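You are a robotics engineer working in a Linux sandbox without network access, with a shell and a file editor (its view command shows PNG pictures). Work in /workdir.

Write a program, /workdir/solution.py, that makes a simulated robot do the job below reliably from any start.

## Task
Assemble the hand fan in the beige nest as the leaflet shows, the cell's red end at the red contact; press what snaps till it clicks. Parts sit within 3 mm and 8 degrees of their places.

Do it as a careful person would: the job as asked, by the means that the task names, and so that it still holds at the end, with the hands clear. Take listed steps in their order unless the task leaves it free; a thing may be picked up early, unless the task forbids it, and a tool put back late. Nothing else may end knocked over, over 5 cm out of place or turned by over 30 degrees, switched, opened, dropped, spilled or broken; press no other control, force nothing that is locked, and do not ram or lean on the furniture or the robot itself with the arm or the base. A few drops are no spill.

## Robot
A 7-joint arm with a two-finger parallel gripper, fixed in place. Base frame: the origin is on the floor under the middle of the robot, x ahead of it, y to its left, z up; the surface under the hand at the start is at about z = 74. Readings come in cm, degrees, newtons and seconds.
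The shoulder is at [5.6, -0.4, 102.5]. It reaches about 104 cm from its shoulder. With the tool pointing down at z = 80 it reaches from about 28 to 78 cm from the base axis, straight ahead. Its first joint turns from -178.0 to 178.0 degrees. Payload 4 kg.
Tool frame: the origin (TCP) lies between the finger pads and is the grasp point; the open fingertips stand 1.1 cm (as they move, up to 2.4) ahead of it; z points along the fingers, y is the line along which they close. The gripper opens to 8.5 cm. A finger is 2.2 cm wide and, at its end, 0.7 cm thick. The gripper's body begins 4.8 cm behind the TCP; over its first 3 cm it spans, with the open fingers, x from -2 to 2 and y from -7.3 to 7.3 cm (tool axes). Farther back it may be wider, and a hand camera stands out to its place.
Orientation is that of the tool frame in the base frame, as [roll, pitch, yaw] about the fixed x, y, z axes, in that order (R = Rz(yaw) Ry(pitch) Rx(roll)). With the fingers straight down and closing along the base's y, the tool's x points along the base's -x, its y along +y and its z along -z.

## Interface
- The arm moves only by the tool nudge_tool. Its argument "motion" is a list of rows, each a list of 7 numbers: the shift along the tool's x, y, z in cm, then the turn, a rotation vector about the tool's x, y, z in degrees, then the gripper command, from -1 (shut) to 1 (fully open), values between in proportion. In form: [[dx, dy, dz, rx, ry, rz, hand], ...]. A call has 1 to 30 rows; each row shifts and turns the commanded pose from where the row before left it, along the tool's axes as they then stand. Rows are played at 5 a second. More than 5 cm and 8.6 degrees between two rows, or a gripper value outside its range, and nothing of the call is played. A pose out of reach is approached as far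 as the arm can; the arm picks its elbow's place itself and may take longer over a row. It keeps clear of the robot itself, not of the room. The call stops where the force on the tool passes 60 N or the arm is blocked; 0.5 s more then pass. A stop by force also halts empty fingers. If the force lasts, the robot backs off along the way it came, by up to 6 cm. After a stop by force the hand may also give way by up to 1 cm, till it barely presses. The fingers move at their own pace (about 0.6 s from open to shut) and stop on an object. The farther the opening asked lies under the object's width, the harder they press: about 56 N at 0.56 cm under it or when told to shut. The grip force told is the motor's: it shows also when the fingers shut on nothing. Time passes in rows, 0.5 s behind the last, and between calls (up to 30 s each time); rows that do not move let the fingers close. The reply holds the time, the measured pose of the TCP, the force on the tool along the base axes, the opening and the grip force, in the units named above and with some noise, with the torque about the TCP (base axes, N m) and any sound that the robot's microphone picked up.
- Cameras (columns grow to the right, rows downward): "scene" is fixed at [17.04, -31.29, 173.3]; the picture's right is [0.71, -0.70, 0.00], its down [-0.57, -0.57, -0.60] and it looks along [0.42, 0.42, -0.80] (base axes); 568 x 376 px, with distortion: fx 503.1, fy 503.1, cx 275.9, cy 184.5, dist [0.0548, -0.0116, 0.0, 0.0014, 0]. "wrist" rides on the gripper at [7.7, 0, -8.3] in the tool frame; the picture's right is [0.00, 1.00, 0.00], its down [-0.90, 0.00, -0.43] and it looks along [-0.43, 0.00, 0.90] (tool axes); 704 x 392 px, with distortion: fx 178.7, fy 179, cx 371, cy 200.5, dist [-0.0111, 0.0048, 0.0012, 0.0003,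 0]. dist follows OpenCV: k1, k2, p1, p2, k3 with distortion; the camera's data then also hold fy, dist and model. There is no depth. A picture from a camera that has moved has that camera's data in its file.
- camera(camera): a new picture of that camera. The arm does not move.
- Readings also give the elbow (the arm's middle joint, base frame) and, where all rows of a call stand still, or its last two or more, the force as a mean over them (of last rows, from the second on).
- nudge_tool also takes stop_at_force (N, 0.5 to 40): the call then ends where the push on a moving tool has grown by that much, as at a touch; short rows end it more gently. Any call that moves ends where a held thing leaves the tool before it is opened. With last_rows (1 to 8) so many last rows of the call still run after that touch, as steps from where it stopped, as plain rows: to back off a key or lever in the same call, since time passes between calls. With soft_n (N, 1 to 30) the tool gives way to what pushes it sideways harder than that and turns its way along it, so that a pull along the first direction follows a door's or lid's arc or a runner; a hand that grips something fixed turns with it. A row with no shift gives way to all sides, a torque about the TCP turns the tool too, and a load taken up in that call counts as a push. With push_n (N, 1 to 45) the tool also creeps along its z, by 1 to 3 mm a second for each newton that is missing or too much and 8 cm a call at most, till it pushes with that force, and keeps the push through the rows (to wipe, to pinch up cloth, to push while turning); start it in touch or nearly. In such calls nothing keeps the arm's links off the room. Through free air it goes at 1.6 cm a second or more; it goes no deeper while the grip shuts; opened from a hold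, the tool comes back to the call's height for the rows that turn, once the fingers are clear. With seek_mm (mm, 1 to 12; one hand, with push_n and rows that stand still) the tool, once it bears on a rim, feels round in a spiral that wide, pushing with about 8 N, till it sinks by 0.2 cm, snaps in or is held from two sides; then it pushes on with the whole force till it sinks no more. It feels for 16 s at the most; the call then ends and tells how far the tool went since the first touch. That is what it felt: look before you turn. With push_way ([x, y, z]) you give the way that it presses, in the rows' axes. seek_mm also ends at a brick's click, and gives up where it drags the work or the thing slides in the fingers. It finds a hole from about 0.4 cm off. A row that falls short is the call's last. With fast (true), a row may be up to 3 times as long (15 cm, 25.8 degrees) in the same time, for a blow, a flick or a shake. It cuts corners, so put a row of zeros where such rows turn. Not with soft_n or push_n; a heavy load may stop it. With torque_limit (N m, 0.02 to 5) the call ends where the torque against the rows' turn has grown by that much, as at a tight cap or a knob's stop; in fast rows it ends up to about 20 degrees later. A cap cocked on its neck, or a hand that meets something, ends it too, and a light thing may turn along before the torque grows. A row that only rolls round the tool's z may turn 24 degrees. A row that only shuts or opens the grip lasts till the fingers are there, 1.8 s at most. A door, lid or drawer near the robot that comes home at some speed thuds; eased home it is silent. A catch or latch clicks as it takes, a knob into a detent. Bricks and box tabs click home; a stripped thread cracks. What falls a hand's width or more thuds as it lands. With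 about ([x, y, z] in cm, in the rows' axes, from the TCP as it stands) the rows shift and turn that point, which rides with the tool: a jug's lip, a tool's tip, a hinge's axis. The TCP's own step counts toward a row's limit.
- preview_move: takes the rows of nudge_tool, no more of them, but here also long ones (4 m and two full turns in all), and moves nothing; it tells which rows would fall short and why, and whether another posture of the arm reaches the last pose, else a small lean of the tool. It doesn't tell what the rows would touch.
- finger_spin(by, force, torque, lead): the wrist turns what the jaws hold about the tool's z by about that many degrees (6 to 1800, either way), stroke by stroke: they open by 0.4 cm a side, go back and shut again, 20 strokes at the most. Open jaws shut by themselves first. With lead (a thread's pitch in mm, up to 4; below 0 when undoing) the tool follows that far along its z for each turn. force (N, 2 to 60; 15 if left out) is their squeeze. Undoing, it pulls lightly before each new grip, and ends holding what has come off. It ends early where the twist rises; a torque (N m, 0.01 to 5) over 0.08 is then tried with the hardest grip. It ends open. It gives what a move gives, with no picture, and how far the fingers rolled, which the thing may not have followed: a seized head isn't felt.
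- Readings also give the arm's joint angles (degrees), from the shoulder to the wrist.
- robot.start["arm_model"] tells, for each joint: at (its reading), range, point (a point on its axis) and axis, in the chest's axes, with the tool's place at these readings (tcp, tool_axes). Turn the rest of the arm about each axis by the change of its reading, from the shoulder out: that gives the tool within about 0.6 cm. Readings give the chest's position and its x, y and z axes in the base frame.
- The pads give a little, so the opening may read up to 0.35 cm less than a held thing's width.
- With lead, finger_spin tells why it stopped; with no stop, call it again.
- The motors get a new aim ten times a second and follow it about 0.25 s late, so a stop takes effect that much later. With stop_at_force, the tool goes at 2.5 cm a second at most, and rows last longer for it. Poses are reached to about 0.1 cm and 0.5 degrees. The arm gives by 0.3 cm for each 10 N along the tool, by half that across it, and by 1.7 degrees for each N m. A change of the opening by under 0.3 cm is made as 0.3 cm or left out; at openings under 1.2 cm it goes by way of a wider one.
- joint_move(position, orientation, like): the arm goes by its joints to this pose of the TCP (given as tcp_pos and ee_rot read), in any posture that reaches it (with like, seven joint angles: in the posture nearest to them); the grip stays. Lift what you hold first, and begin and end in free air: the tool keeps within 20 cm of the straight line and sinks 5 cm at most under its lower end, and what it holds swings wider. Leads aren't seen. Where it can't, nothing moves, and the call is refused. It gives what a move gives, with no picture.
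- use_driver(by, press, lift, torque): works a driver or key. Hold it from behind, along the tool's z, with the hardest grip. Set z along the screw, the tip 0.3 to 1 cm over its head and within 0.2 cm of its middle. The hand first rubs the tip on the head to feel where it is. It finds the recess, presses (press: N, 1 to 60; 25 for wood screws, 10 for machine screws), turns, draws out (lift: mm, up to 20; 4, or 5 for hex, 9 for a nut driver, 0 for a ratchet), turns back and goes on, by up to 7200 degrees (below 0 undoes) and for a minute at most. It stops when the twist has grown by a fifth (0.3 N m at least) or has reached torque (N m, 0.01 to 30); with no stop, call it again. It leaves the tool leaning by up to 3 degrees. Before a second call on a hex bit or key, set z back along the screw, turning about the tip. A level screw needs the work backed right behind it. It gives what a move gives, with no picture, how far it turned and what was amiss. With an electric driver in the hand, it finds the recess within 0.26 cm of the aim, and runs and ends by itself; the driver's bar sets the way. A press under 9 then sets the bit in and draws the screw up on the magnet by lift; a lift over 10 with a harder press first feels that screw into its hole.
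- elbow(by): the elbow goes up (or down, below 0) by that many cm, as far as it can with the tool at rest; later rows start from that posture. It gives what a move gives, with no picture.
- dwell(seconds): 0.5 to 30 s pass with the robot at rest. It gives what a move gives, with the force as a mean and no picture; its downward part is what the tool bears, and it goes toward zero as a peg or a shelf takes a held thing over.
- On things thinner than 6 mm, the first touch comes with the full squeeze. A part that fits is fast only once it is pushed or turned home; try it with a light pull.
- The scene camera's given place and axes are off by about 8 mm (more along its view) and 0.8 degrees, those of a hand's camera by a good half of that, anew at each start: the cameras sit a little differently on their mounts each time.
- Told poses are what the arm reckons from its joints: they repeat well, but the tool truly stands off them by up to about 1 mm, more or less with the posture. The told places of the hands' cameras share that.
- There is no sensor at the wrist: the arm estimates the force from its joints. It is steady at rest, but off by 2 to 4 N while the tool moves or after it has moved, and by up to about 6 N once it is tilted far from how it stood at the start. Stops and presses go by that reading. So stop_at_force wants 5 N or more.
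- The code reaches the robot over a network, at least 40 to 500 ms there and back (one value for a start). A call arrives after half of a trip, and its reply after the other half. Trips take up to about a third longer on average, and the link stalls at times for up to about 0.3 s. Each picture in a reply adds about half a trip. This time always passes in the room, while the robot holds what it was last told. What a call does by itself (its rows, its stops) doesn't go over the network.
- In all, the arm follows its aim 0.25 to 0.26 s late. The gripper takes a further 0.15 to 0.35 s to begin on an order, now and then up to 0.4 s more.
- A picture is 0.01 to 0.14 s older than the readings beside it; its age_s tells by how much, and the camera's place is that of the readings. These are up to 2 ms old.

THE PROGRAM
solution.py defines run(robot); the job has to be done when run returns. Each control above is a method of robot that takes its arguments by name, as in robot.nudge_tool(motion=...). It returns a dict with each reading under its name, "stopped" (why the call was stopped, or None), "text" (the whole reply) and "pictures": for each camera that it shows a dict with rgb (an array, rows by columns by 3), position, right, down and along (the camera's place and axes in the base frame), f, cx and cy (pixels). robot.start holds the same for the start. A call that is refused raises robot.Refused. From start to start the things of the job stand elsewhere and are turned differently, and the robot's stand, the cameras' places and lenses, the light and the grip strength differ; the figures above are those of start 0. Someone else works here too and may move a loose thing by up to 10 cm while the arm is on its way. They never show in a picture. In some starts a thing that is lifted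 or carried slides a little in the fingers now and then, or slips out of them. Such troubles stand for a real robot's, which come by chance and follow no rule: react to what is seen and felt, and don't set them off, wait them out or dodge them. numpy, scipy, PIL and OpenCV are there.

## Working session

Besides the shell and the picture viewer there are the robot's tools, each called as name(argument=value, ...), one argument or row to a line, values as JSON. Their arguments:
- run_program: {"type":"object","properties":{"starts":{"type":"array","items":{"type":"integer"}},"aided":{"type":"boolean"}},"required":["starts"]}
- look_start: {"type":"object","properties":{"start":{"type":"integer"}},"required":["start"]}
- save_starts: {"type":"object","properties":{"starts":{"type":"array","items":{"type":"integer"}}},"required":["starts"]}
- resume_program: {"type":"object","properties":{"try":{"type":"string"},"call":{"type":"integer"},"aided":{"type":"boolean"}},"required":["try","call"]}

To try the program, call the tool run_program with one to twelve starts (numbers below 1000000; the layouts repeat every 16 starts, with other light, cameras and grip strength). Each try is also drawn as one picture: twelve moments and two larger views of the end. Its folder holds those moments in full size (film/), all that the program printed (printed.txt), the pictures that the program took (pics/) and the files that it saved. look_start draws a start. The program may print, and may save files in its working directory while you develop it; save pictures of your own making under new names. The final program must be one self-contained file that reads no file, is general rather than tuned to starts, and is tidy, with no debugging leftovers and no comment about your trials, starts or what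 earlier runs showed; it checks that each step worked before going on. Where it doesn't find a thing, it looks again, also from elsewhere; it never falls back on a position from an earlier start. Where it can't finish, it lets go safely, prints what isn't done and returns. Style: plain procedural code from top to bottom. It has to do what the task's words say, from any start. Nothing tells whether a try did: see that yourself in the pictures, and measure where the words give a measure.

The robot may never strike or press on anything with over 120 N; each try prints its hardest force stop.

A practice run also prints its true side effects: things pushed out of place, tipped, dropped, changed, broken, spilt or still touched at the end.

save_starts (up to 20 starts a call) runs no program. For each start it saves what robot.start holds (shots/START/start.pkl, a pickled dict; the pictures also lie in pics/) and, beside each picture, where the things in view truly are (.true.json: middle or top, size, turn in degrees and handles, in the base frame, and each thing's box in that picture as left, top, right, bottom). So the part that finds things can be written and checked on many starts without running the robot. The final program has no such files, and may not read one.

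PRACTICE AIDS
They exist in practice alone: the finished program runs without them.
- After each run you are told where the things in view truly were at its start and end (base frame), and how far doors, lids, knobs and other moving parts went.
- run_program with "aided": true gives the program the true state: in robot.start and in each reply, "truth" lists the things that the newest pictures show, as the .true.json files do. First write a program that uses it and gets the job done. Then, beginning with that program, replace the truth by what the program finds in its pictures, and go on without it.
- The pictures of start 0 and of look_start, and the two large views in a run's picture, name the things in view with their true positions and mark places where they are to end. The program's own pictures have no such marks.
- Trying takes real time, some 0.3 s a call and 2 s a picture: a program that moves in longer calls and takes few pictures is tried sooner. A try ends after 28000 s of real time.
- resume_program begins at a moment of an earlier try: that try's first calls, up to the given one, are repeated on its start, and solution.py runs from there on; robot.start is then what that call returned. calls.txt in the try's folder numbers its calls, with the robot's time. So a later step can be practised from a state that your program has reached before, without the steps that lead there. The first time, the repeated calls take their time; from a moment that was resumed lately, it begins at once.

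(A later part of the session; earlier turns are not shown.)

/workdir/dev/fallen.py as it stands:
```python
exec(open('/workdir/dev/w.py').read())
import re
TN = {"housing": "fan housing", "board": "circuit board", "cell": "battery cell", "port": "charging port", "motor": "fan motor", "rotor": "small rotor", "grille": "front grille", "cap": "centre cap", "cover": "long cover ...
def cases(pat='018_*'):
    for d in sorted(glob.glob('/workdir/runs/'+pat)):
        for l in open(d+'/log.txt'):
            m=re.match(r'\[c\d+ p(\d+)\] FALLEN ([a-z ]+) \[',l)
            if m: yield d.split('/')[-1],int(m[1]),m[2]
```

```bash
cd /workdir && cat src/b_parts.py src/c_vision.py
```

```text
# ---------------------------------------------------------------- the parts
# A part's origin is the middle of its foot. The housing's lies under the middle of its ring,
# with x towards the tail.

def paint(colour, z, *points, turn=(0, 0, 0)):
    """Places on a face where a colour is to be seen; the face looks up unless it is turned."""
    face = pose(turn=turn)
    return [("spot", (*apply(face, (x, y, z)), *face[:3, 2], list(COLOURS).index(colour))) for x, y in points]


def paint_round(colour, radius, *heights):
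    return [("spot", (*(radius * direction(angle) + z * UP), *direction(angle), list(COLOURS).index(colour)))
            for z in heights for angle in range(0, 360, 30)]


def paint_sides(colour, half, turn, *points):
    """Places, each along and up, on two opposite upright faces."""
    return [("spot", (*(half * direction(angle) + along * direction(angle + 90) + z * UP), *direction(angle), list(COLOURS).index(colour)))
            for angle in (turn, turn + 180) for along, z in points]


def paint_foot(colour, *points):
    return paint(colour, 0, *points, turn=(180, 0, 0))


def ring(radius, count, x=0.0):
    return [(x, 0) + radius * direction(angle)[:2] for angle in np.arange(count) * 360 / count]


def mesh(xs, ys):
    return [(x, y) for x in xs for y in ys]


def leaflet_model():
    """The leaning card on its stand; the origin is the middle of its lower edge, x points away from the reader."""
    slope = np.array([0.5, 0, 0.866])
    planes = np.array([(-0.866, 0, 0.5, 0), (1, 0, 0, 23), (0, 1, 0, 21), (0, -1, 0, 21), (0, 0, 1, 27), (0, 0, -1, 0)])
    items = [("solid", planes)] + line((0, -21, 0.2), (0, 21, 0.2), 1)
    for y in (-21, 21):
        items += line((0, y, 0.2), (0, y, 0.2) + 15 * slope, 1)
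    items += paint("paper", 0, *mesh((0.7,), (0, -20, -15, -10, -5, 5, 10, 15, 20)), *mesh((3, 6), (-20.5, 20.5)), turn=(0, -60, 0))
    return model(items + paint("table", 0, *mesh((-0.8,), range(-20, 21, 8))) + paint("table", 0, *mesh((0.3,), (-22, 22))) * 3)


def plate_items():
    return solid(rectangle(27.7, 13.5), 0, PLATE) + loop(rectangle(27.7, 13.5), PLATE, 0.5)


def nest_model():
    items = plate_items()
    for x, y, length, width in NEST_BLOCKS:
        items += block(rectangle(length, width, x, y), PLATE, PLATE + 0.8)
    return model(items + paint("beige", PLATE, (0, 0), *mesh((-13, -7, 7, 13), (-4, 4)), *mesh((-11, -3, 3, 11), (-6, 6))))


def housing_model():
    handle = rectangle(14.6, 3.99, 11.67, corner=0.6)
    items = wall(circle(5)[::2], 0.2, 0, 2.6) + loop(circle(5), 2.63, 0.3) + [("flank", (0, 0, 5, 0, 2.6))]
    items += loop(circle(1.51), 0.82) + loop(circle(1.23), 0.82)
    items += solid(rectangle(0.44, 4, 4.82), 0, 2.6) + line((5.04, -2, 2.63), (5.04, 2, 2.63))
    items += wall(rectangle(14.6, 3.99, 11.67), 0.2, 0, 0.95) + loop(handle[np.r_[0:5, 11:16]], 1.02, 0.2)
    for x, y in mesh((10.4, 15.5), (-1.7, 1.7)):
        items += solid(rectangle(0.9, 0.2, x, y), 0, 1.5)
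    items += paint("lilac", 0.8, (0, 0), *mesh((7, 10, 13, 16, 18.4), (-1.4, 1.4))) + paint("lilac", 2.63, *ring(4.8, 10))
    return model(items)


def motor_model():
    items = solid(circle(1.15), 0, 1.4) + loop(circle(1.16), 1.45) + loop(circle(0.4), 1.57)
    items += [("flank", (0, 0, 1.19, 0, 1.4))] + loop(circle(1.18), 0) + paint_round("metal", 1.2, 0.3, 1.1) + paint_foot("metal", *ring(0.8, 6))
    items += solid(circle(0.14), 1.4, 2.3) + loop(circle(0.14)[::6], 2.3)
    return model(items + paint("steel", 1.45, *ring(0.95, 10)) + paint("brass", 1.58, *ring(0.28, 4)))


def rotor_model():
    blade = np.array([(0.26, 1.26, 0.98), (0.26, 2.05, 0.97), (0.14, 2.55, 0.97), (-0.1, 3.06, 0.97),
                      (-0.6, 3.61, 0.99), (0.03, 3.99, 0.88), (0.84, 4.05, 0.74), (1.86, 3.69, 0.58),
                      (2.55, 3.1, 0.43), (2.79, 2.27, 0.31), (1.8, 1.07, 0.33)])
    items = solid(circle(1.19), 0, 1.7) + loop(circle(1.19), 1.72) + [("flank", (0, 0, 1.19, 1.1, 1.7))]
    items += paint("white", 1.72, (0, 0))
    for angle in range(0, 360, 72):
        turned = flat(0, 0, 0, angle)
        for start, end in zip(apply(turned, blade), apply(turned, blade[1:])):
            items += line(start, end, 0.25)
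        items += paint("white", 0.7, (1.1, 2), (0.2, 3.5), (2.2, 2.5), turn=(0, 0, angle))
    return model(items)


def board_model():
    items = block(rectangle(3.24, 2.9), 0, 0.15, foot=False)[1:] + solid(rectangle(3, 2.66), 0.1, 0.15)
    items += paint("board", 0.16, *mesh((-0.3, -1.3, 0.8, 1.35), (-1.2,)), *mesh((-0.6, 0.6), (1.2,)), (0, -0.7))
    items += paint_foot("underside", *mesh((-1.2, 0, 1.2), (-1, 0, 1)))
    for x, colour in ((-0.853, "steel"), (0.853, "black")):
        items += block(rectangle(1.1, 1.1, x), 0.15, 0.93) + cylinder(0.165, 0.93, 1.78, x, foot=False)
        items += loop(circle(0.22, np.sign(x) * 1.16, 1.058)[::2], 0.15)
        items += paint(colour, 0.94, *mesh((x - 0.33, x + 0.33), (-0.33, 0.33))) + paint_sides(colour, 0.56, 90, (x, 0.55))[1:]
        items += paint_sides(colour, 0.56, 90, (-x, 0.55))[:1]
    return model(items)


def port_model():
    items = block(rectangle(1.02, 1.62), 0, 1.41) + block(rectangle(0.26, 0.8), 1.41, 2.02, foot=False)
    items += paint_sides("steel", 0.52, 0, *mesh((-0.5, 0.5), (0.35, 1.05))) + paint_sides("steel", 0.14, 0, (0, 1.75))
    items += paint_sides("steel", 0.82, 90, (0, 0.35), (0, 1.05)) + paint_foot("steel", *ring(0.25, 4))
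    return model(items + paint("steel", 1.42, *mesh((-0.27, 0.27), (-0.56, 0.56))) + paint("slot", 2.03, (0, -0.15), (0, 0.15)))


def contact_model(colour):
    items = block(rectangle(0.71, 2.4), 0, 1.91)
    for y in (-0.395, 0.395):
        items += line((-0.355, y, 1.91), (0.355, y, 1.91))
        items += line((-0.355, y, 0.4), (-0.355, y, 1.91)) + line((0.355, y, 0.4), (0.355, y, 1.91))
    items += line((-0.355, -0.395, 0.4), (-0.355, 0.395, 0.4)) + line((0.355, -0.395, 0.4), (0.355, 0.395, 0.4))
    items += paint_sides("steel", 0.36, 0, (0, 0.7), (0, 1.2), (0, 1.7)) + paint_sides(colour, 0.36, 0, (0, 0.17), *mesh((-0.8, 0.8), (0.4, 1.5)))
    items += paint_sides(colour, 1.21, 90, (0, 0.5), (0, 1.4)) + paint_foot(colour, (0, -0.8), (0, 0), (0, 0.8))
    items += paint("steel", 1.92, *ring(0.1, 2)) + paint(colour, 1.92, *mesh((-0.08, 0.08), (-0.92, -0.7, 0.7, 0.92)))
    return model(items)


def cover_model():
    outline = rectangle(13.9, 4, corner=0.6)
    items = solid(outline, 0, 1.6) + loop(rectangle(13.78, 3.93, corner=0.6), 1.64, 0.2) + loop(outline, 0.02, 0.3)
    items += loop(circle(0.8, -5.73), 1.73) + loop(circle(0.7, -4.03), 1.73) + loop(rectangle(0.37, 0.91, 5.957), 1.73)
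    items += paint("lilac", 1.73, *mesh((0, -6.2, -3, 3, 6.2), (-1.4, 1.4)), (4, 0), (5, 0))
    return model(items + paint("hole", 1.73, *ring(0.3, 2, -5.73), *ring(0.3, 2, -4.03)))


def grille_model():
    items = solid(circle(5)[::2], 0, 1.15) + loop(circle(5), 1.22, 0.3) + loop(circle(5), 0.02, 0.4)
    items += [("flank", (0, 0, 5, 0, 1.2))] + cylinder(1.2, 1.35, 2.14, foot=False)
    return model(items + paint("lilac", 2.15, (0, 0), *ring(0.8, 4)) + paint("lilac", 1.22, *ring(4.8, 16)))


def cap_model():
    items = solid(circle(1.65), 0, 1.08) + loop(circle(1.58), 1.13) + loop(circle(1.65), 0.02) + loop(circle(1.34), 0)
    items += paint_round("brass", 1.66, 0.55) + paint_foot("brass", (0, 0), *ring(1.5, 10))
    return model(items + [("flank", (0, 0, 1.65, 0, 1.05))] + paint("brass", 1.14, (0, 0), *ring(1.25, 10)))


def cell_model():
    """The origin is the middle of its underside; the red end points along -x."""
    items = cylinder(0.9, -3.15, 3.15) + loop(circle(0.9), -1.92)
    items += paint_round("green", 0.9, 0, -1.4, 1.4, 2.7) + paint_round("red", 0.9, -2.3, -2.8)
    return joined([(model(items), lying(0.9, 0))])


def knob_model(colour, radius, length, bevel):
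    items = solid(circle(radius - 0.07), 0, length) + loop(circle(radius - 0.01), 0) + loop(circle(radius - bevel), length)
    items += [("flank", (0, 0, radius, 0, length - 0.1))] + paint_round(colour, radius, length / 2, 0.3, length - 0.3)
    return model(items + paint(colour, length, (0, 0), *ring(radius - 0.3, 6)) + paint_foot(colour, *ring(radius - 0.15, 6)))


def lying(radius, middle):
    return pose((0, 0, radius), (0, 90, 0)) @ pose((0, 0, -middle))


UPRIGHT = np.eye(4)
HOUSING_IN_NEST = pose((-6.95, 0, PLATE))
HOUSING_BODIES = [model(loop(circle(5.05), 3.0)), model(loop(rectangle(14.6, 4, 11.7), 1.4))]
LEAFLET = {"shape": leaflet_model(), "rests": [(UPRIGHT, 360)]}
NEST_PLATE = model(plate_items())
NEST = {"shape": nest_model(), "rests": [(UPRIGHT, 360)]}


def part(shape, period, seat, grips, drop, press=None, snaps=False, rests=(), hold_off=0.0):
    """period: the turn after which it looks the same, 0 if it is round. seat: its place in the housing.
    grips: (turn of the hand, x of the grip, width, height of the fingertips); the first is the one to fit it with.
    drop: how far above its seat it is clear of everything. press: (x, height, opening) for the fingertips to
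    press it home. rests: other ways that it can lie. hold_off: how far above its seat the fingers must let it go."""
    return {"shape": shape, "period": period, "seat": pose(seat), "grips": grips, "drop": drop, "press": press,
            "snaps": snaps, "rests": [(UPRIGHT, period), *rests], "hold off": hold_off}


CONTACT_GRIPS = [(0, 0, 2.4, 1.25), (90, 0, 0.71, 0.7)]

PARTS = {  # in the leaflet's order
    "housing": part(housing_model(), 360, (0, 0, 0), [(0, 6.3, 4.0, 0.25)], 1.4),
    "motor": part(motor_model(), 0, (0, 0, 0.21), [(0, 0, 2.4, 0.85)], 0.7, (0, 1.45, 1.3), True),
    "rotor": part(rotor_model(), 72, (0, 0, 1.71), [(0, 0, 2.4, 1.18)], 1.0, (0, 1.72, 0), True),
    "board": part(board_model(), 360, (7.14, 0, 0.72), [(0, 0, 1.2, 0.55), (90, 0, 2.8, 0.35)], 0.8, (0, 0.98, 0.85), hold_off=0.3),
    "port": part(port_model(), 180, (17.95, 0, 0.32), [(0, 0, 1.62, 0.9), (90, 0, 1.02, 0.5)], 1.3, (0, 2.08, 0), hold_off=0.45),
    "black contact": part(contact_model("black"), 180, (16.78, 0, 0.31), CONTACT_GRIPS, 1.0, (-0.6, 1.9, 0), hold_off=0.25),
    "red contact": part(contact_model("red"), 180, (9.4, 0, 0.31), CONTACT_GRIPS, 1.0, (0.6, 1.9, 0), hold_off=0.25),
    "cell": part(cell_model(), 360, (13.09, 0, 0.41), [(0, 0, 1.8, 0.7)], 1.9, (0, 1.78, 0), hold_off=0.3),
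    "cover": part(cover_model(), 360, (12.02, 0, 1.0), [(0, 0.6, 4.0, 0.6)], 1.6, (0.6, 1.7, 0), True),
    "key": part(knob_model("orange", 0.59, 1.55, 0.03), 0, (7.99, 0, 1.7), [(0, 0, 1.2, 1.1)], 1.1, (0, 1.58, 0), True, [(lying(0.59, 0.78), 180)]),
    "knob": part(knob_model("white", 0.7, 1.92, 0.05), 0, (6.29, 0, 1.7), [(0, 0, 1.4, 1.25)], 1.6, (0, 1.97, 0), True, [(lying(0.7, 0.96), 180)]),
    "grille": part(grille_model(), 0, (0, 0, 2.6), [(0, 0, 2.6, 1.52)], 0.5, (0, 2.14, 0), True),
    "cap": part(cap_model(), 0, (0, 0, 3.81), [(0, 0, 3.3, 0.4)], 1.0, (0, 1.13, 0), True),
}


# ---------------------------------------------------------------- pictures

def project(picture, points):
    """Pixel places of points in the base frame; far outside the picture for those behind it."""
    local = apply(inverse(picture["pose"]), points)
    depth = np.maximum(local[..., 2], 0.05)
    x, y = np.clip(local[..., 0] / depth, -3, 3), np.clip(local[..., 1] / depth, -3, 3)
    k1, k2, p1, p2, k3 = picture["dist"]
    r2 = x * x + y * y
    bend = 1 + r2 * (k1 + r2 * (k2 + r2 * k3))
    u = (x * bend + 2 * p1 * x * y + p2 * (r2 + 2 * x * x)) * picture["f"] + picture["cx"]
    v = (y * bend + 2 * p2 * x * y + p1 * (r2 + 2 * y * y)) * picture["fy"] + picture["cy"]
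    return np.where(local[..., 2:] > 1, np.stack([u, v], axis=-1), -1000.0)


def sample(image, pixels, how=cv2.INTER_LINEAR):
    """Values of an image at pixel places of any shape; zero outside it."""
    places = np.clip(pixels.reshape(-1, 2), -50, 5000).astype(np.float32)
    count = len(places)
    places = np.vstack([places, np.zeros((1024 - count % 1024, 2), np.float32)]).reshape(-1, 1024, 2)
    values = cv2.remap(image, places, None, how)
    return values.reshape(-1, *image.shape[2:])[:count].reshape(*pixels.shape[:-1], *image.shape[2:])


def in_view(picture, points):
    return sample(picture["clear"], project(picture, points), cv2.INTER_NEAREST) > 0


def visible_edges(shape, place, picture, others=()):
    """The model's edge samples that the picture shows, and their normals in the picture."""
    eye = apply(inverse(place), picture["pose"][:3, 3])
    edges = outline_of(shape, eye)
    edges = edges[in_view(picture, apply(place, edges[:, :3]))]
    edges = edges[~hidden(shape["solids"], eye, edges[:, :3])]
    for solids, other in others:
        local = inverse(other)
        edges = edges[~hidden(solids, apply(local, picture["pose"][:3, 3]), apply(local @ place, edges[:, :3]))]
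    pixels = project(picture, apply(place, edges[:, :3]))
    along = project(picture, apply(place, edges[:, :3] + 0.01 * edges[:, 3:])) - pixels
    scale = 0.01 * picture["f"] / norm(edges[:, :3] - eye)
    keep = norm(along) > 0.3 * scale
    along = unit(along[keep])
    return edges[keep, :3], pixels[keep], np.c_[-along[:, 1], along[:, 0]]


def find_edges(picture, pixels, normals, reach):
    """For each sample, how far along its normal the picture's edge lies, and how strong it is."""
    steps = np.arange(-np.ceil(2 * reach) - 2, np.ceil(2 * reach) + 3) * 0.5
    along = np.c_[normals[:, 1], -normals[:, 0]]
    places = pixels[:, None] + normals[:, None] * steps[None, :, None]
    profile = sum(sample(picture["image"], places + k * along[:, None], cv2.INTER_CUBIC) for k in (-1, 0, 1)) / 3
    slope = norm(profile[:, 2:] - profile[:, :-2])
    before, here, after = slope[:, :-2], slope[:, 1:-1], slope[:, 2:]
    steps = steps[2:-2]
    score = np.where((here >= before) & (here > after), np.sqrt(here), 0) * np.exp(-0.5 * (steps / reach) ** 2)
    rows, best = np.arange(len(pixels)), score.argmax(axis=1)
    before, here, after = before[rows, best], here[rows, best], after[rows, best]
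    offset = steps[best] + 0.25 * (after - before) / np.maximum(2 * here - before - after, 1e-3)
    return offset, np.where(score[rows, best] > 0, here, 0)


def fit(shape, start, pictures, slack, reaches=(4, 3, 2, 1.5, 1.2), others=(), axes=None):
    """Move a model until its edges lie on those in the pictures.

    slack says how far it is likely to be off, in three shifts and three turns along the axes of
    the pose `axes` (else the base's, at the model's origin); 0 holds one fixed.
    Returns the pose and the share of the model's edges that were found there.
    """
    axes = pose(start[:3, 3]) if axes is None else axes
    slack = np.array(slack, float)
    free = np.flatnonzero(slack)

    def moved(change):
        return axes @ pose(change[:3], change[3:]) @ inverse(axes) @ start

    change, share = np.zeros(6), 0.0
    for reach in reaches:
        place = moved(change)
        nudged = [moved(change + 0.01 * np.eye(6)[k]) for k in free]
        slopes, offsets, strengths = [], [], []
        for picture in pictures:
            points, pixels, normals = visible_edges(shape, place, picture, others)
            offset, strength = find_edges(picture, pixels, normals, reach)
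            slopes.append(np.stack([np.sum((project(picture, apply(other, points)) - pixels) * normals, axis=1)
                                    for other in nudged], axis=1) / 0.01)
            offsets.append(offset)
            strengths.append(strength)
        slopes, offsets, strengths = np.vstack(slopes), np.concatenate(offsets), np.concatenate(strengths)
        if len(offsets) < 8:
            return place, 0.0
        trust = np.clip((strengths - 4) / 20, 0, 1)
        stiffness = np.diag(1 / slack[free] ** 2)
        step = np.zeros(len(free))
        for width in np.geomspace(reach, 0.3 * reach, 6):
            weights = trust / (1 + ((offsets - slopes @ step) / width) ** 2) ** 2
            step = np.linalg.solve(slopes.T @ (slopes * weights[:, None]) + stiffness,
                                   slopes.T @ (offsets * weights) - stiffness @ change[free])
        change[free] += step
        share = np.mean((np.abs(offsets - slopes @ step) < 0.8) & (strengths > 6))
    return moved(change), share
```

```bash
cd /workdir && cat src/e_find.py src/d_arm.py; cat dev/fc.py dev/hooks.py dev/drop.py
```

```text
# ---------------------------------------------------------------- finding things

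def colour_maps(picture):
    """For each named colour, how well each pixel agrees with it."""
    if "colours" not in picture:
        pixels = picture["image"][picture["clear"] > 0][::7]
        blue = pixels[(pixels[:, 2] > 1.2 * pixels[:, 0]) & (pixels[:, 2] > 1.08 * pixels[:, 1]) & (pixels[:, 1] > pixels[:, 0])]
        if len(blue) > 500:
            now["table colour"] = np.median(blue, axis=0)
        logs = np.log((picture["image"] + 12) / (now["table colour"] + 12))
        burnt = (picture["image"] > 247) & (picture["image"].min(axis=2, keepdims=True) < 247)
        maps = []
        for colour in COLOURS.values():
            tint = np.array([colour[0], 0, colour[1]], np.float32)
            unclipped = np.where(burnt, tint + (logs - tint).max(axis=2, keepdims=True), logs)
            red, green, blue = np.moveaxis(unclipped, 2, 0)
            tints = (red - green, blue - green, (red + green + blue) / 3)
            distance = sum(((tints[k] - colour[k]) / colour[k + 3]) ** 2 for k in range(3))
            maps.append(np.round(255 / (1 + (distance / 7) ** 2)).astype(np.uint8))
        picture["colours"] = np.stack(maps)
    return picture["colours"]


def agreement(picture, points, colours):
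    """How well the picture shows these colours at these points, and whether it shows the points at all."""
    rows, columns = picture["clear"].shape
    pixels = np.clip(np.round(project(picture, points)), 0, (columns - 1, rows - 1)).astype(int)
    u, v = pixels[..., 0], pixels[..., 1]
    return colour_maps(picture)[colours, v, u] / 255, picture["clear"][v, u] > 0


def spots_of(shape, rest):
    """A lying part's spots, with bare table all round: places, normals and colours in the frame of the table."""
    spots = shape["spots"]
    places, normals, colours = apply(rest, spots[:, :3]), spots[:, 3:6] @ rest[:3, :3].T, spots[:, 6].astype(int)
    if 0 in colours:
        return places, normals, colours
    hull = cv2.convexHull(apply(rest, shape["edges"][:, :3])[:, :2].astype(np.float32))[:, 0]
    rim = np.vstack([data for _, data in loop(hull, 0, 0.1)])
    rim = rim[np.linspace(0, len(rim) - 1, 14, endpoint=False).astype(int)]
    halo = rim[:, :3] + (0.45 + 0.06 * norm(hull).max()) * np.cross(rim[:, 3:], UP)
    return np.vstack([places, halo]), np.vstack([normals, np.tile(UP, (len(halo), 1))]), np.r_[colours, [0] * len(halo)]


def likeness(values, seen, colours):
    """One figure from the spots' agreements: every colour has to be there."""
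    values = np.where(seen, values, 0.4)
    own = [values[..., colours == colour].mean(axis=-1) for colour in set(colours) - {0}]
    return np.prod(own, axis=0) ** (1 / len(own)) * (0.15 + 0.85 * values[..., colours == 0].mean(axis=-1))


def guesses(shape, rest, period, picture, middle, span, level=TABLE):
    """The likeliest frames on the table for a part that lies one way, by colours alone."""
    places, normals, colours = spots_of(shape, rest)
    places, colours = places[normals[:, 2] > 0.45], colours[normals[:, 2] > 0.45]
    size = norm(places[:, :2] - places[0, :2]).max()
    step = 0.2 if size < 4 else 0.45
    steps = np.arange(-span, span, step)
    anchors = np.dstack(np.meshgrid(middle[0] + steps, middle[1] + steps, level + places[0, 2])).reshape(-1, 3)
    values, seen = agreement(picture, anchors, colours[0])
    anchors = anchors[seen & (values > 0.35)]
    anchors = anchors[unit(picture["pose"][:3, 3] - anchors)[:, 2] > 0.55]
    anchors = anchors[~hidden(now["screens"], picture["pose"][:3, 3], anchors)]
    if not len(anchors):
        return []
    yaws = np.arange(0, period or 1, np.clip(50 / size, 3, 15))
    scores = np.array([likeness(*agreement(picture, anchors[:, None] + apply(flat(0, 0, 0, yaw), places - places[0]), colours), colours)
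                       for yaw in yaws])
    best, found = scores.max(axis=0), []
    while len(found) < 3 and best.max() > 0.3:
        index = best.argmax()
        turn = scores[:, index].argmax()
        near = norm(anchors - anchors[index]) < max(1.2, 0.4 * size)
        weights = near * np.maximum(scores[turn] - 0.8 * best[index], 0)
        found.append(flat(*(weights @ anchors / weights.sum()), yaws[turn]) @ pose(-places[0]))
        best[near] = 0
    return found


def sighting(shape, rest, period, frame, picture):
    """Fit a guess to the picture's edges, and rate what comes of it."""
    place, share = fit(shape, frame @ rest, [picture], (0.4, 0.4, 0, 0, 0, 10 if period else 0), (3, 2, 1.5, 1.2))
    frame = place @ inverse(rest)
    places, normals, colours = spots_of(shape, rest)
    eye = apply(inverse(frame), picture["pose"][:3, 3])
    shown = ~hidden(shape["solids"], apply(inverse(rest), eye), apply(inverse(rest), places + 0.05 * normals))
    shown &= (np.sum(normals * unit(eye - places), axis=1) > 0.45) & (normals[:, 2] > 0.3)
    if set(colours[shown]) <= {0} or 0 not in colours[shown]:
        return {"place": place, "rest": rest, "quality": 0}
    values, seen = agreement(picture, apply(frame, places[shown]), colours[shown])
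    return {"place": place, "rest": rest, "quality": likeness(values, seen, colours[shown]) * share}


def sightings(part, picture, middle, span):
    return [sighting(part["shape"], rest, period, frame, picture)
            for rest, period in part["rests"] for frame in guesses(part["shape"], rest, period, picture, middle, span)]


def bulk(shape, place, margin=0.0):
    """The upright convex body that holds a thing, as rows of planes."""
    points = apply(place, shape["edges"][:, :3])
    normals = np.array([direction(heading(place[:3, 0]) + angle) for angle in range(0, 360, 15)] + [UP])
    return np.c_[normals, (points @ normals.T).max(axis=0) + margin]


def distance(planes, points):
    """About how far points lie outside a convex body; below 0 inside it."""
    return (points @ planes[:, :3].T - planes[:, 3]).max(axis=-1)


def middle_of(name, place):
    edges = PARTS[name]["shape"]["edges"][:, :3]
    return apply(place, (edges.min(axis=0) + edges.max(axis=0)) / 2)


def well_seen(picture, points):
    eye = picture["pose"][:3, 3]
    return (in_view(picture, points) & ~hidden(now["screens"], eye, points) & (unit(eye - points)[:, 2] > 0.7)).mean() > 0.85


def update(picture, span=40):
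    """Bring the map of the loose parts up to date with a picture."""
    candidates = []
    for name in now["loose"]:
        if now["held"] and name == now["held"]["name"]:
            continue
        old, part = now["things"].get(name), PARTS[name]
        found = sightings(part, picture, picture["pose"][:2, 3], span)
        candidates += [(seen["quality"], name, {**seen, "fresh": True}) for seen in found if seen["quality"] > 0.25]
        if old:
            points = apply(old["place"], part["shape"]["edges"][::5, :3])
            if well_seen(picture, points):
                old["quality"] *= 0.7
            candidates.append((0.8 * old["quality"], name, {**old, "fresh": False, "exact": False}))
            if in_view(picture, points).mean() > 0.4:
                turns = part["period"] or not standing(old["rest"])
                again = sighting(part["shape"], old["rest"], turns, old["place"] @ inverse(old["rest"]), picture)
                if again["quality"] > 0.3:
                    again["quality"] = max(again["quality"], 0.81 * old["quality"])
                    candidates.append((again["quality"], name, {**again, "fresh": True}))
    now["things"] = things = {}
    for _, name, seen in sorted(candidates, key=lambda candidate: -candidate[0]):
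        seen["bulk"], seen["middle"] = bulk(PARTS[name]["shape"], seen["place"]), middle_of(name, seen["place"])
        clash = any(distance(one["bulk"][:-1], other["middle"]) < -0.1
                    for thing in things.values() for one, other in ((thing, seen), (seen, thing)))
        if name not in things and not clash:
            things[name] = seen


def find_screw(picture, point, span):
    """Where the picture shows the dark socket of a screw near a point, if it does."""
    steps = np.arange(-span - 0.8, span + 0.8, 1 / 30)
    places = point + np.dstack(np.meshgrid(steps, steps, 0.0))
    if unit(picture["pose"][:3, 3] - point)[2] < 0.6 or not in_view(picture, places[12:-12:10, 12:-12:10]).all():
        return None
    patch = sample(picture["image"][..., 0], project(picture, places), cv2.INTER_CUBIC)
    darkness = cv2.GaussianBlur(patch, (0, 0), 9) - cv2.GaussianBlur(patch, (0, 0), 3.6)
    inner = darkness[24:-24, 24:-24]
    row, column = np.add(np.unravel_index(inner.argmax(), inner.shape), 24)
    if darkness[row, column] < 8:
        return None
    peak = [np.clip((a - c) / (2 * (a + c - 2 * b) - 1e-6), -1, 1) / 30
            for a, b, c in (darkness[row, column - 1:column + 2], darkness[row - 1:row + 2, column])]
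    return project(picture, places[row, column] + (*peak, 0))


def calibrate(pictures):
    """Work out how the camera truly sits on the hand, from the nest's screws. Tells whether they agree."""
    readings = np.array([picture["reading"] for picture in pictures])
    told = np.array([picture["told"] for picture in pictures])
    matrix = np.vstack([np.c_[reading[:3, :3], np.eye(3)[:, :2]] for reading in readings])
    offsets = np.linalg.lstsq(matrix, (told - readings)[:, :3, 3].ravel(), rcond=None)[0]
    now["mount"] = pose(offsets[:3], Rotation.from_matrix((inverse(readings) @ told)[:, :3, :3]).mean().as_rotvec(degrees=True))
    now["bias"] = np.r_[offsets[3:], 0]
    views = [{**picture, "pose": picture["told"]} for picture in pictures]
    places = [fit(NEST_PLATE, now["nest"], [view], (2, 2, 1, 0, 0, 5), (18, 12, 8, 5, 3, 2))[0] for view in views]
    middle = np.median([(*place[:2, 3], heading((inverse(now["nest"]) @ place)[:3, 0])) for place in places], axis=0)
    now["nest"] = flat(*middle[:2], TABLE, heading(now["nest"][:3, 0]) + middle[2])
    values = np.r_[np.zeros(6), now["nest"][:2, 3], heading(now["nest"][:3, 0])]

    def misses(values):
        screws, correction = apply(flat(*values[6:8], TABLE, values[8]), SCREWS), pose(values[:3], values[3:6])
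        return np.concatenate([project({**views[k], "pose": views[k]["told"] @ correction}, screws[n]) - pixel for k, n, pixel in found])

    for span in (0.7, 0.5, 0.3):
        found = [(k, n, find_screw(view, screw, span)) for k, view in enumerate(views) for n, screw in enumerate(apply(places[k], SCREWS))]
        found = [entry for entry in found if entry[2] is not None]
        if len(found) < 14:
            return False
        values = least_squares(misses, values, loss="cauchy", f_scale=2 if span > 0.6 else 0.3).x
        views = [{**view, "pose": view["told"] @ pose(values[:3], values[3:6])} for view in views]
        places = [flat(*values[6:8], TABLE, values[8])] * len(views)
    now["correction"], now["nest"] = pose(values[:3], values[3:6]), flat(*values[6:8], TABLE, values[8])
    return np.median(np.abs(misses(values))) < 0.3


# ---------------------------------------------------------------- the arm

def note(reply):
    """Keep the newest readings."""
    now["reply"], now["width"] = reply, reply["gripper_width"]
    now["tool"] = pose(np.array(reply["tcp_pos"]) + now["bias"])
    now["tool"][:3, :3] = Rotation.from_euler("xyz", reply["ee_rot"], degrees=True).as_matrix()
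    if any(row.startswith("heard") and ("snap" in row or "click" in row) for row in reply.get("text", "").splitlines()):
        now["clicked"] = True
    if now["held"] and ("left the tool" in str(reply["stopped"]) or now["width"] < now["held"]["width"] - 0.4):
        now["last seen"][now["held"]["name"]] = now["tool"][:3, 3] + 2 * now["tool"][:3, 2]
        now["held"] = None
    return reply


def hand(point, yaw, lean=(0, 0)):
    """A tool pose: fingers down, camera towards yaw, then the fingers leaning towards x and y."""
    return pose(point, (lean[1], -lean[0], 0)) @ flat(0, 0, 0, yaw) @ pose(turn=(180, 0, 0))


def yaw_and_lean(tool):
    lean = np.degrees(np.arccos(np.clip(-tool[2, 2], -1, 1))) * unit(tool[:2, 2])
    return heading((pose(turn=(-lean[1], lean[0], 0)) @ tool)[:3, 0]), lean


def bearing(point):
    return heading(point[:2] - SHOULDER[:2])


def tip_length(width):
    """How far the fingertips stand ahead of the TCP at an opening."""
    return 2.4 - 1.35 * (max(width, 0) / 8.5) ** 2.2


def play(way, rest=1, **options):
    """Move the tool along poses, the first of which is where it stands."""
    grip = float(np.clip(now["opening"] / 4.25 - 1, -1, 1))
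    steps = [inverse(before) @ after for before, after in zip(way, way[1:])] + [np.eye(4)] * rest
    rows = [[*map(float, step[:3, 3]), *map(float, turn_of(step)), grip] for step in steps]
    for first in range(0, len(rows), 30):
        if note(now["robot"].nudge_tool(motion=rows[first:first + 30], **options))["stopped"]:
            break
    return now["reply"]


def route(targets, stride=4.5):
    """Poses in short steps from the tool through the targets; the wrist never winds up."""
    joints = now["reply"]["joint angles"]
    yaw, lean = yaw_and_lean(now["tool"])
    wound = joints[0] + joints[6]
    here = np.r_[now["tool"][:3, 3], wound + wrap(yaw - wound), lean]
    way = [now["tool"]]
    for target in targets:
        yaw, lean = yaw_and_lean(target)
        ahead = bearing(target[:3, 3])
        there = np.r_[target[:3, 3], ahead + wrap(yaw - ahead), lean]
        count = int(np.ceil(max(norm(there[:3] - here[:3]) / stride, norm(there[3:] - here[3:]) / 7.5, 1)))
        way += [hand(point[:3], point[3], point[4:]) for point in np.linspace(here, there, count + 1)[1:]]
        here = there
    return way


def move(*targets):
    """Go through the targets in free air; tells whether the tool arrived."""
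    reply = play(route(targets))
    return not reply["stopped"] and norm(now["tool"][:3, 3] - targets[-1][:3, 3]) < 1


def set_opening(opening):
    now["opening"] = opening
    play([], rest=3)


def raise_elbow():
    if abs(now["reply"]["joint angles"][2]) > 30:
        note(now["robot"].elbow(by=20))


def finger_mask(picture):
    """Where the picture shows the room and not the hand."""
    rows, columns = picture["image"].shape[:2]
    covered = np.zeros((rows, columns), np.uint8)
    half, tip = picture["width"] / 2, tip_length(picture["width"])
    pad = [(1.1, half + y, tip + z) for y, z in ((0, -0.1), (0.7, -0.1), (1.3, -1.9), (1.5, -3.8), (0, -3.8))]
    links = [(1.6, half - 0.2, tip - 4), (1.5, half + 3.1, tip - 3.9), (1.6, 6.5, -7.5), (2, 0, -7.5)]
    palm = [(2, -4.5, -5), (2, 4.5, -5), (4, -4.5, -8), (4, 4.5, -8)]
    for corners in (pad, links, palm):
        for side in (-1, 1):
            points = np.vstack([np.multiply(corners, (face, side, 1)) for face in (-1, 1)])
            pixels = project(picture, apply(picture["tool"], points))
            cv2.fillConvexPoly(covered, cv2.convexHull(np.round(pixels[pixels[:, 0] > -999]).astype(np.int32)), 1)
    clear = 1 - cv2.dilate(covered, np.ones((3, 3), np.uint8))
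    return cv2.erode(clear, np.ones((3, 3), np.uint8), borderValue=0)


def told_pose(shot):
    told = pose(shot["position"])
    told[:3, :3] = Rotation.from_matrix(np.stack([shot["right"], shot["down"], shot["along"]], axis=1)).as_matrix()
    return told


def place_picture(picture):
    """Give a picture its true pose, by what is known of the camera's mount."""
    picture["pose"] = picture["told"] @ now["correction"]
    picture["tool"] = picture["told"] @ inverse(now["mount"])
    picture["clear"] = finger_mask(picture)
    return picture


def snap():
    shot = now["robot"].camera(camera="wrist")["pictures"]["wrist"]
    picture = {key: shot[key] for key in ("f", "fy", "cx", "cy", "dist")}
    picture.update(told=told_pose(shot), width=now["width"], reading=pose(-now["bias"]) @ now["tool"],
                   image=cv2.GaussianBlur(shot["rgb"].astype(np.float32), (0, 0), 0.6))
    return place_picture(picture)


def wake(robot):
    now.clear()
    now.update(robot=robot, bias=np.zeros(3), correction=np.eye(4), opening=8.5, screens=[], things={},
               loose=list(PARTS), fitted={}, fixtures=[], built=[], missed=[], held=None, clicked=False, gauge=0.0)
    now["last seen"] = {}
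    note(robot.start)
    now["mount"] = inverse(now["tool"]) @ told_pose(robot.start["pictures"]["wrist"])


"""fc.py half batches: cache close-view findings"""
exec(open('/workdir/dev/fallen.py').read())
def eps(batches):
  out=[]
  for b in batches:
    for d in sorted(glob.glob(f'/workdir/runs/{b}_*')):
      seen=set()
      for l in open(d+'/log.txt'):
        if d.endswith('023_start56') and 'FAILED red' in l: break
        m=re.search(r'p(\d+)\] look near ([a-z ]+) ([\d.]+) \w+ at \[([^\]]*)\].*TRUE d ([\d.]+) tilt (\d+)',l)
        if not m: continue
        p=[float(x) for x in m[4].split()]; key=(m[2],round(p[0]/2),round(p[1]/2))
        if key in seen: continue
        seen.add(key); out.append((d.split('/')[-1],int(m[1]),m[2],p,float(m[5])<1,int(m[6])))
  return out
def close(run,n,name,p):
    P=[lp(run,k) for k in (n-2,n-1,n)]; now['things'].pop(name,None)
    now['screens']=[leaflet_body()]+now['screens'][1:]; c=apply(now['housing'],p)
    return [without_the_known(q) for q in P if norm(q['pose'][:3,3]-c)<27 and in_view(q,c[None])[0]],c
if __name__=='__main__':
    R=[]
    for e in eps(sys.argv[2:])[int(sys.argv[1])::2]:
        C,c=close(*e[:4]); f=search(e[2],C,c,0.7)[:1] if C else []
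        if f: R.append((*e,f[0]))
    pickle.dump(R,open(f'/workdir/dev/fc{sys.argv[1]}.pkl','wb'))


# ---- dev hooks
import pickle as _pk, time as _time, glob as _glob
np.set_printoptions(precision=3, suppress=True, linewidth=170, legacy="1.25")
_dev = {"n": 0, "truth": {}, "calls": 0}
TN = {"housing": "fan housing", "board": "circuit board", "cell": "battery cell", "port": "charging port", "motor": "fan motor", "rotor": "small rotor", "grille": "front grille", "cap": "centre cap", "cover": "long cover", "knob": "speed knob", "key": "power key", "red contact": "red contact", "black contact": "black contact"}
_snap = snap
class _Spy:
    def __init__(s, r): s.r = r; s.start = r.start; s.Refused = r.Refused; s.keep(r.start)
    def keep(s, o):
        for t in o.get("truth") or []: _dev["truth"][t["name"]] = {**t, "call": _dev["calls"]}
        if "wrist" in (o.get("pictures") or {}): _dev["rgb"] = o["pictures"]["wrist"]["rgb"]
    def __getattr__(s, k):
        def f(**kw):
            o = getattr(s.r, k)(**kw); _dev["calls"] += 1; s.keep(o)
            if k != "camera":
                with open("replies.txt", "a") as h: h.write(f"#{_dev['calls']} {k} { {a: (b if a != 'motion' else len(b)) for a, b in kw.items()} }\n{o['text']}\n")
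                odd = [l for l in o["text"].split("\n") if l.startswith("heard")]
                if o.get("stopped") and "as much as was asked" not in o["stopped"]: odd.append(o["stopped"][:150])
                if odd: log("      !!", *odd)
            return o
        return f
def _state(): return {k: v for k, v in now.items() if k not in ("robot", "reply")}
class _Enough(Exception): pass
def snap():
    if _dev["n"] > _dev.get("limit", 1e9): raise _Enough()
    p = _snap(); _dev["n"] += 1; p["n"] = _dev["n"]
    q = {k: v for k, v in p.items() if k not in ("image", "clear")}; q["rgb"] = _dev["rgb"]; q["truth"] = dict(_dev["truth"])
    q["now"] = _state(); q["call"] = _dev["calls"]
    _pk.dump(q, open(f"p{_dev['n']:03d}.pkl", "wb"))
    return p
def log(*a):
    with open("log.txt", "a") as h: print(f"[c{_dev['calls']} p{_dev['n']}]", *[round(float(x), 2) if isinstance(x, (float, np.floating)) else x for x in a], file=h)
def truth(name, rel):
    t = _dev["truth"].get(TN[name])
    if not t: return ""
    c = apply(inverse(now["housing"] @ PARTS[name]["seat"]), t["centre"])[:2].round(2) if rel else t["centre"][:2]
    return f"TRUE {c} foot {t['foot_top_z'][0] - (rel and (now['housing'] @ PARTS[name]['seat'])[2, 3] + .03):.1f} yaw {t['yaw']} tilt {t['tilt']}" + (" (old)" if t["call"] != _dev["calls"] else "")
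def state(tag):
    r = now["reply"]; h = now.get("held")
    p = (inverse(now["housing"] @ (PARTS[h["name"]]["seat"] if h else np.eye(4))) @ now["tool"] @ (h["pose"] if h else pose((0, 0, tip_length(now["width"])))))[:3, 3]
    log("   ", tag, p.round(2), "F", r["contact_force"], "w", r["gripper_width"], "stop" if r["stopped"] else "")
def checkpoint(name):
    log("=====", name); _pk.dump((_state(), _dev["calls"], _dev["n"]), open(f"ck_{name.split()[0]}.pkl", "wb"))
def restore(robot, run, name):
    st, _dev["calls"], _dev["n"] = _pk.load(open(_glob.glob(f"/workdir/runs/{run}*/ck_{name.split()[0]}.pkl")[0], "rb"))
    now.clear(); now.update(st); now["robot"] = _Spy(robot); play([])
_wake = wake
def wake(robot):
    if RESUME: now["robot"] = _Spy(robot)
    else: _wake(_Spy(robot))
RESUME = None
_install, _survey = install, survey
def install(name):
    if name not in now["loose"]: return True
    checkpoint(name); return _install(name)
def survey():
    if RESUME: restore(now["robot"].r, *RESUME); return True
    return _survey()

def describe(name, p):
    if p is None: return ""
    t = _dev["truth"].get(TN[name]); m = middle_of(name, p)
    return f"at {apply(inverse(now['housing']), m).round(1)} tilt {np.degrees(np.arccos(np.clip(p[2, 2], -1, 1))):.0f}" + (f" TRUE d {norm(m - t['centre']):.1f} tilt {t['tilt']}" + (" (old)" if t["call"] != _dev["calls"] else "") if t else "")

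_install2 = install
def install(name):
    _dev["limit"] = _dev["n"] + LIMIT
    try:
        if _install2(name): return True
    except _Enough: pass
    _dev["limit"] = 1e9
    log("FAILED", name); print("FAILED", name)
    if not SKIP or name == "housing": return False
    if now["held"]: lay(name, now["held"]["rest"])
    now["things"].pop(name, None); now["loose"].remove(name); return True
SKIP = False
LIMIT = 150

# ---- dev: let parts go on purpose
import random as _rnd
_play = play
_dev["armed"] = None
def play(way, rest=1, **options):
    if _dev["armed"] is not None and now["held"] and len(way) > 5 and not options and norm(way[-1][:2, 3] - now["nest"][:2, 3]) < 13 and norm(way[0][:2, 3] - way[-1][:2, 3]) > 6:
        d = norm(np.array([w[:2, 3] for w in way]) - way[-1][:2, 3]); k = int(np.argmin(np.abs(d - _dev["armed"])))
        k = max(2, k - 2); name = now["held"]["name"]; _dev["armed"] = None
        g = now["opening"] / 4.25 - 1; steps = [inverse(a) @ b for a, b in zip(way, way[1:])][:k + 4]
        rows = [[*map(float, s[:3, 3]), *map(float, turn_of(s)), float(g + 0.4 * (i >= k))] for i, s in enumerate(steps)]
        now["held"] = None; now["opening"] += 1.7
        for i in range(0, len(rows), 30): note(now["robot"].nudge_tool(motion=rows[i:i + 30]))
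        now["last seen"][name] = now["tool"][:3, 3] + 2 * now["tool"][:3, 2]
        log("DROPPED", name); now["reply"] = {**now["reply"], "stopped": "dropped"}; return now["reply"]
    return _play(way, rest, **options)

_install3 = install
def install(name):
    _rnd.seed(name + str(now["robot"].start["tcp_pos"]))
    _dev["armed"] = _rnd.uniform(0, 15) if _rnd.random() < 0.7 else None
    return _install3(name)
```

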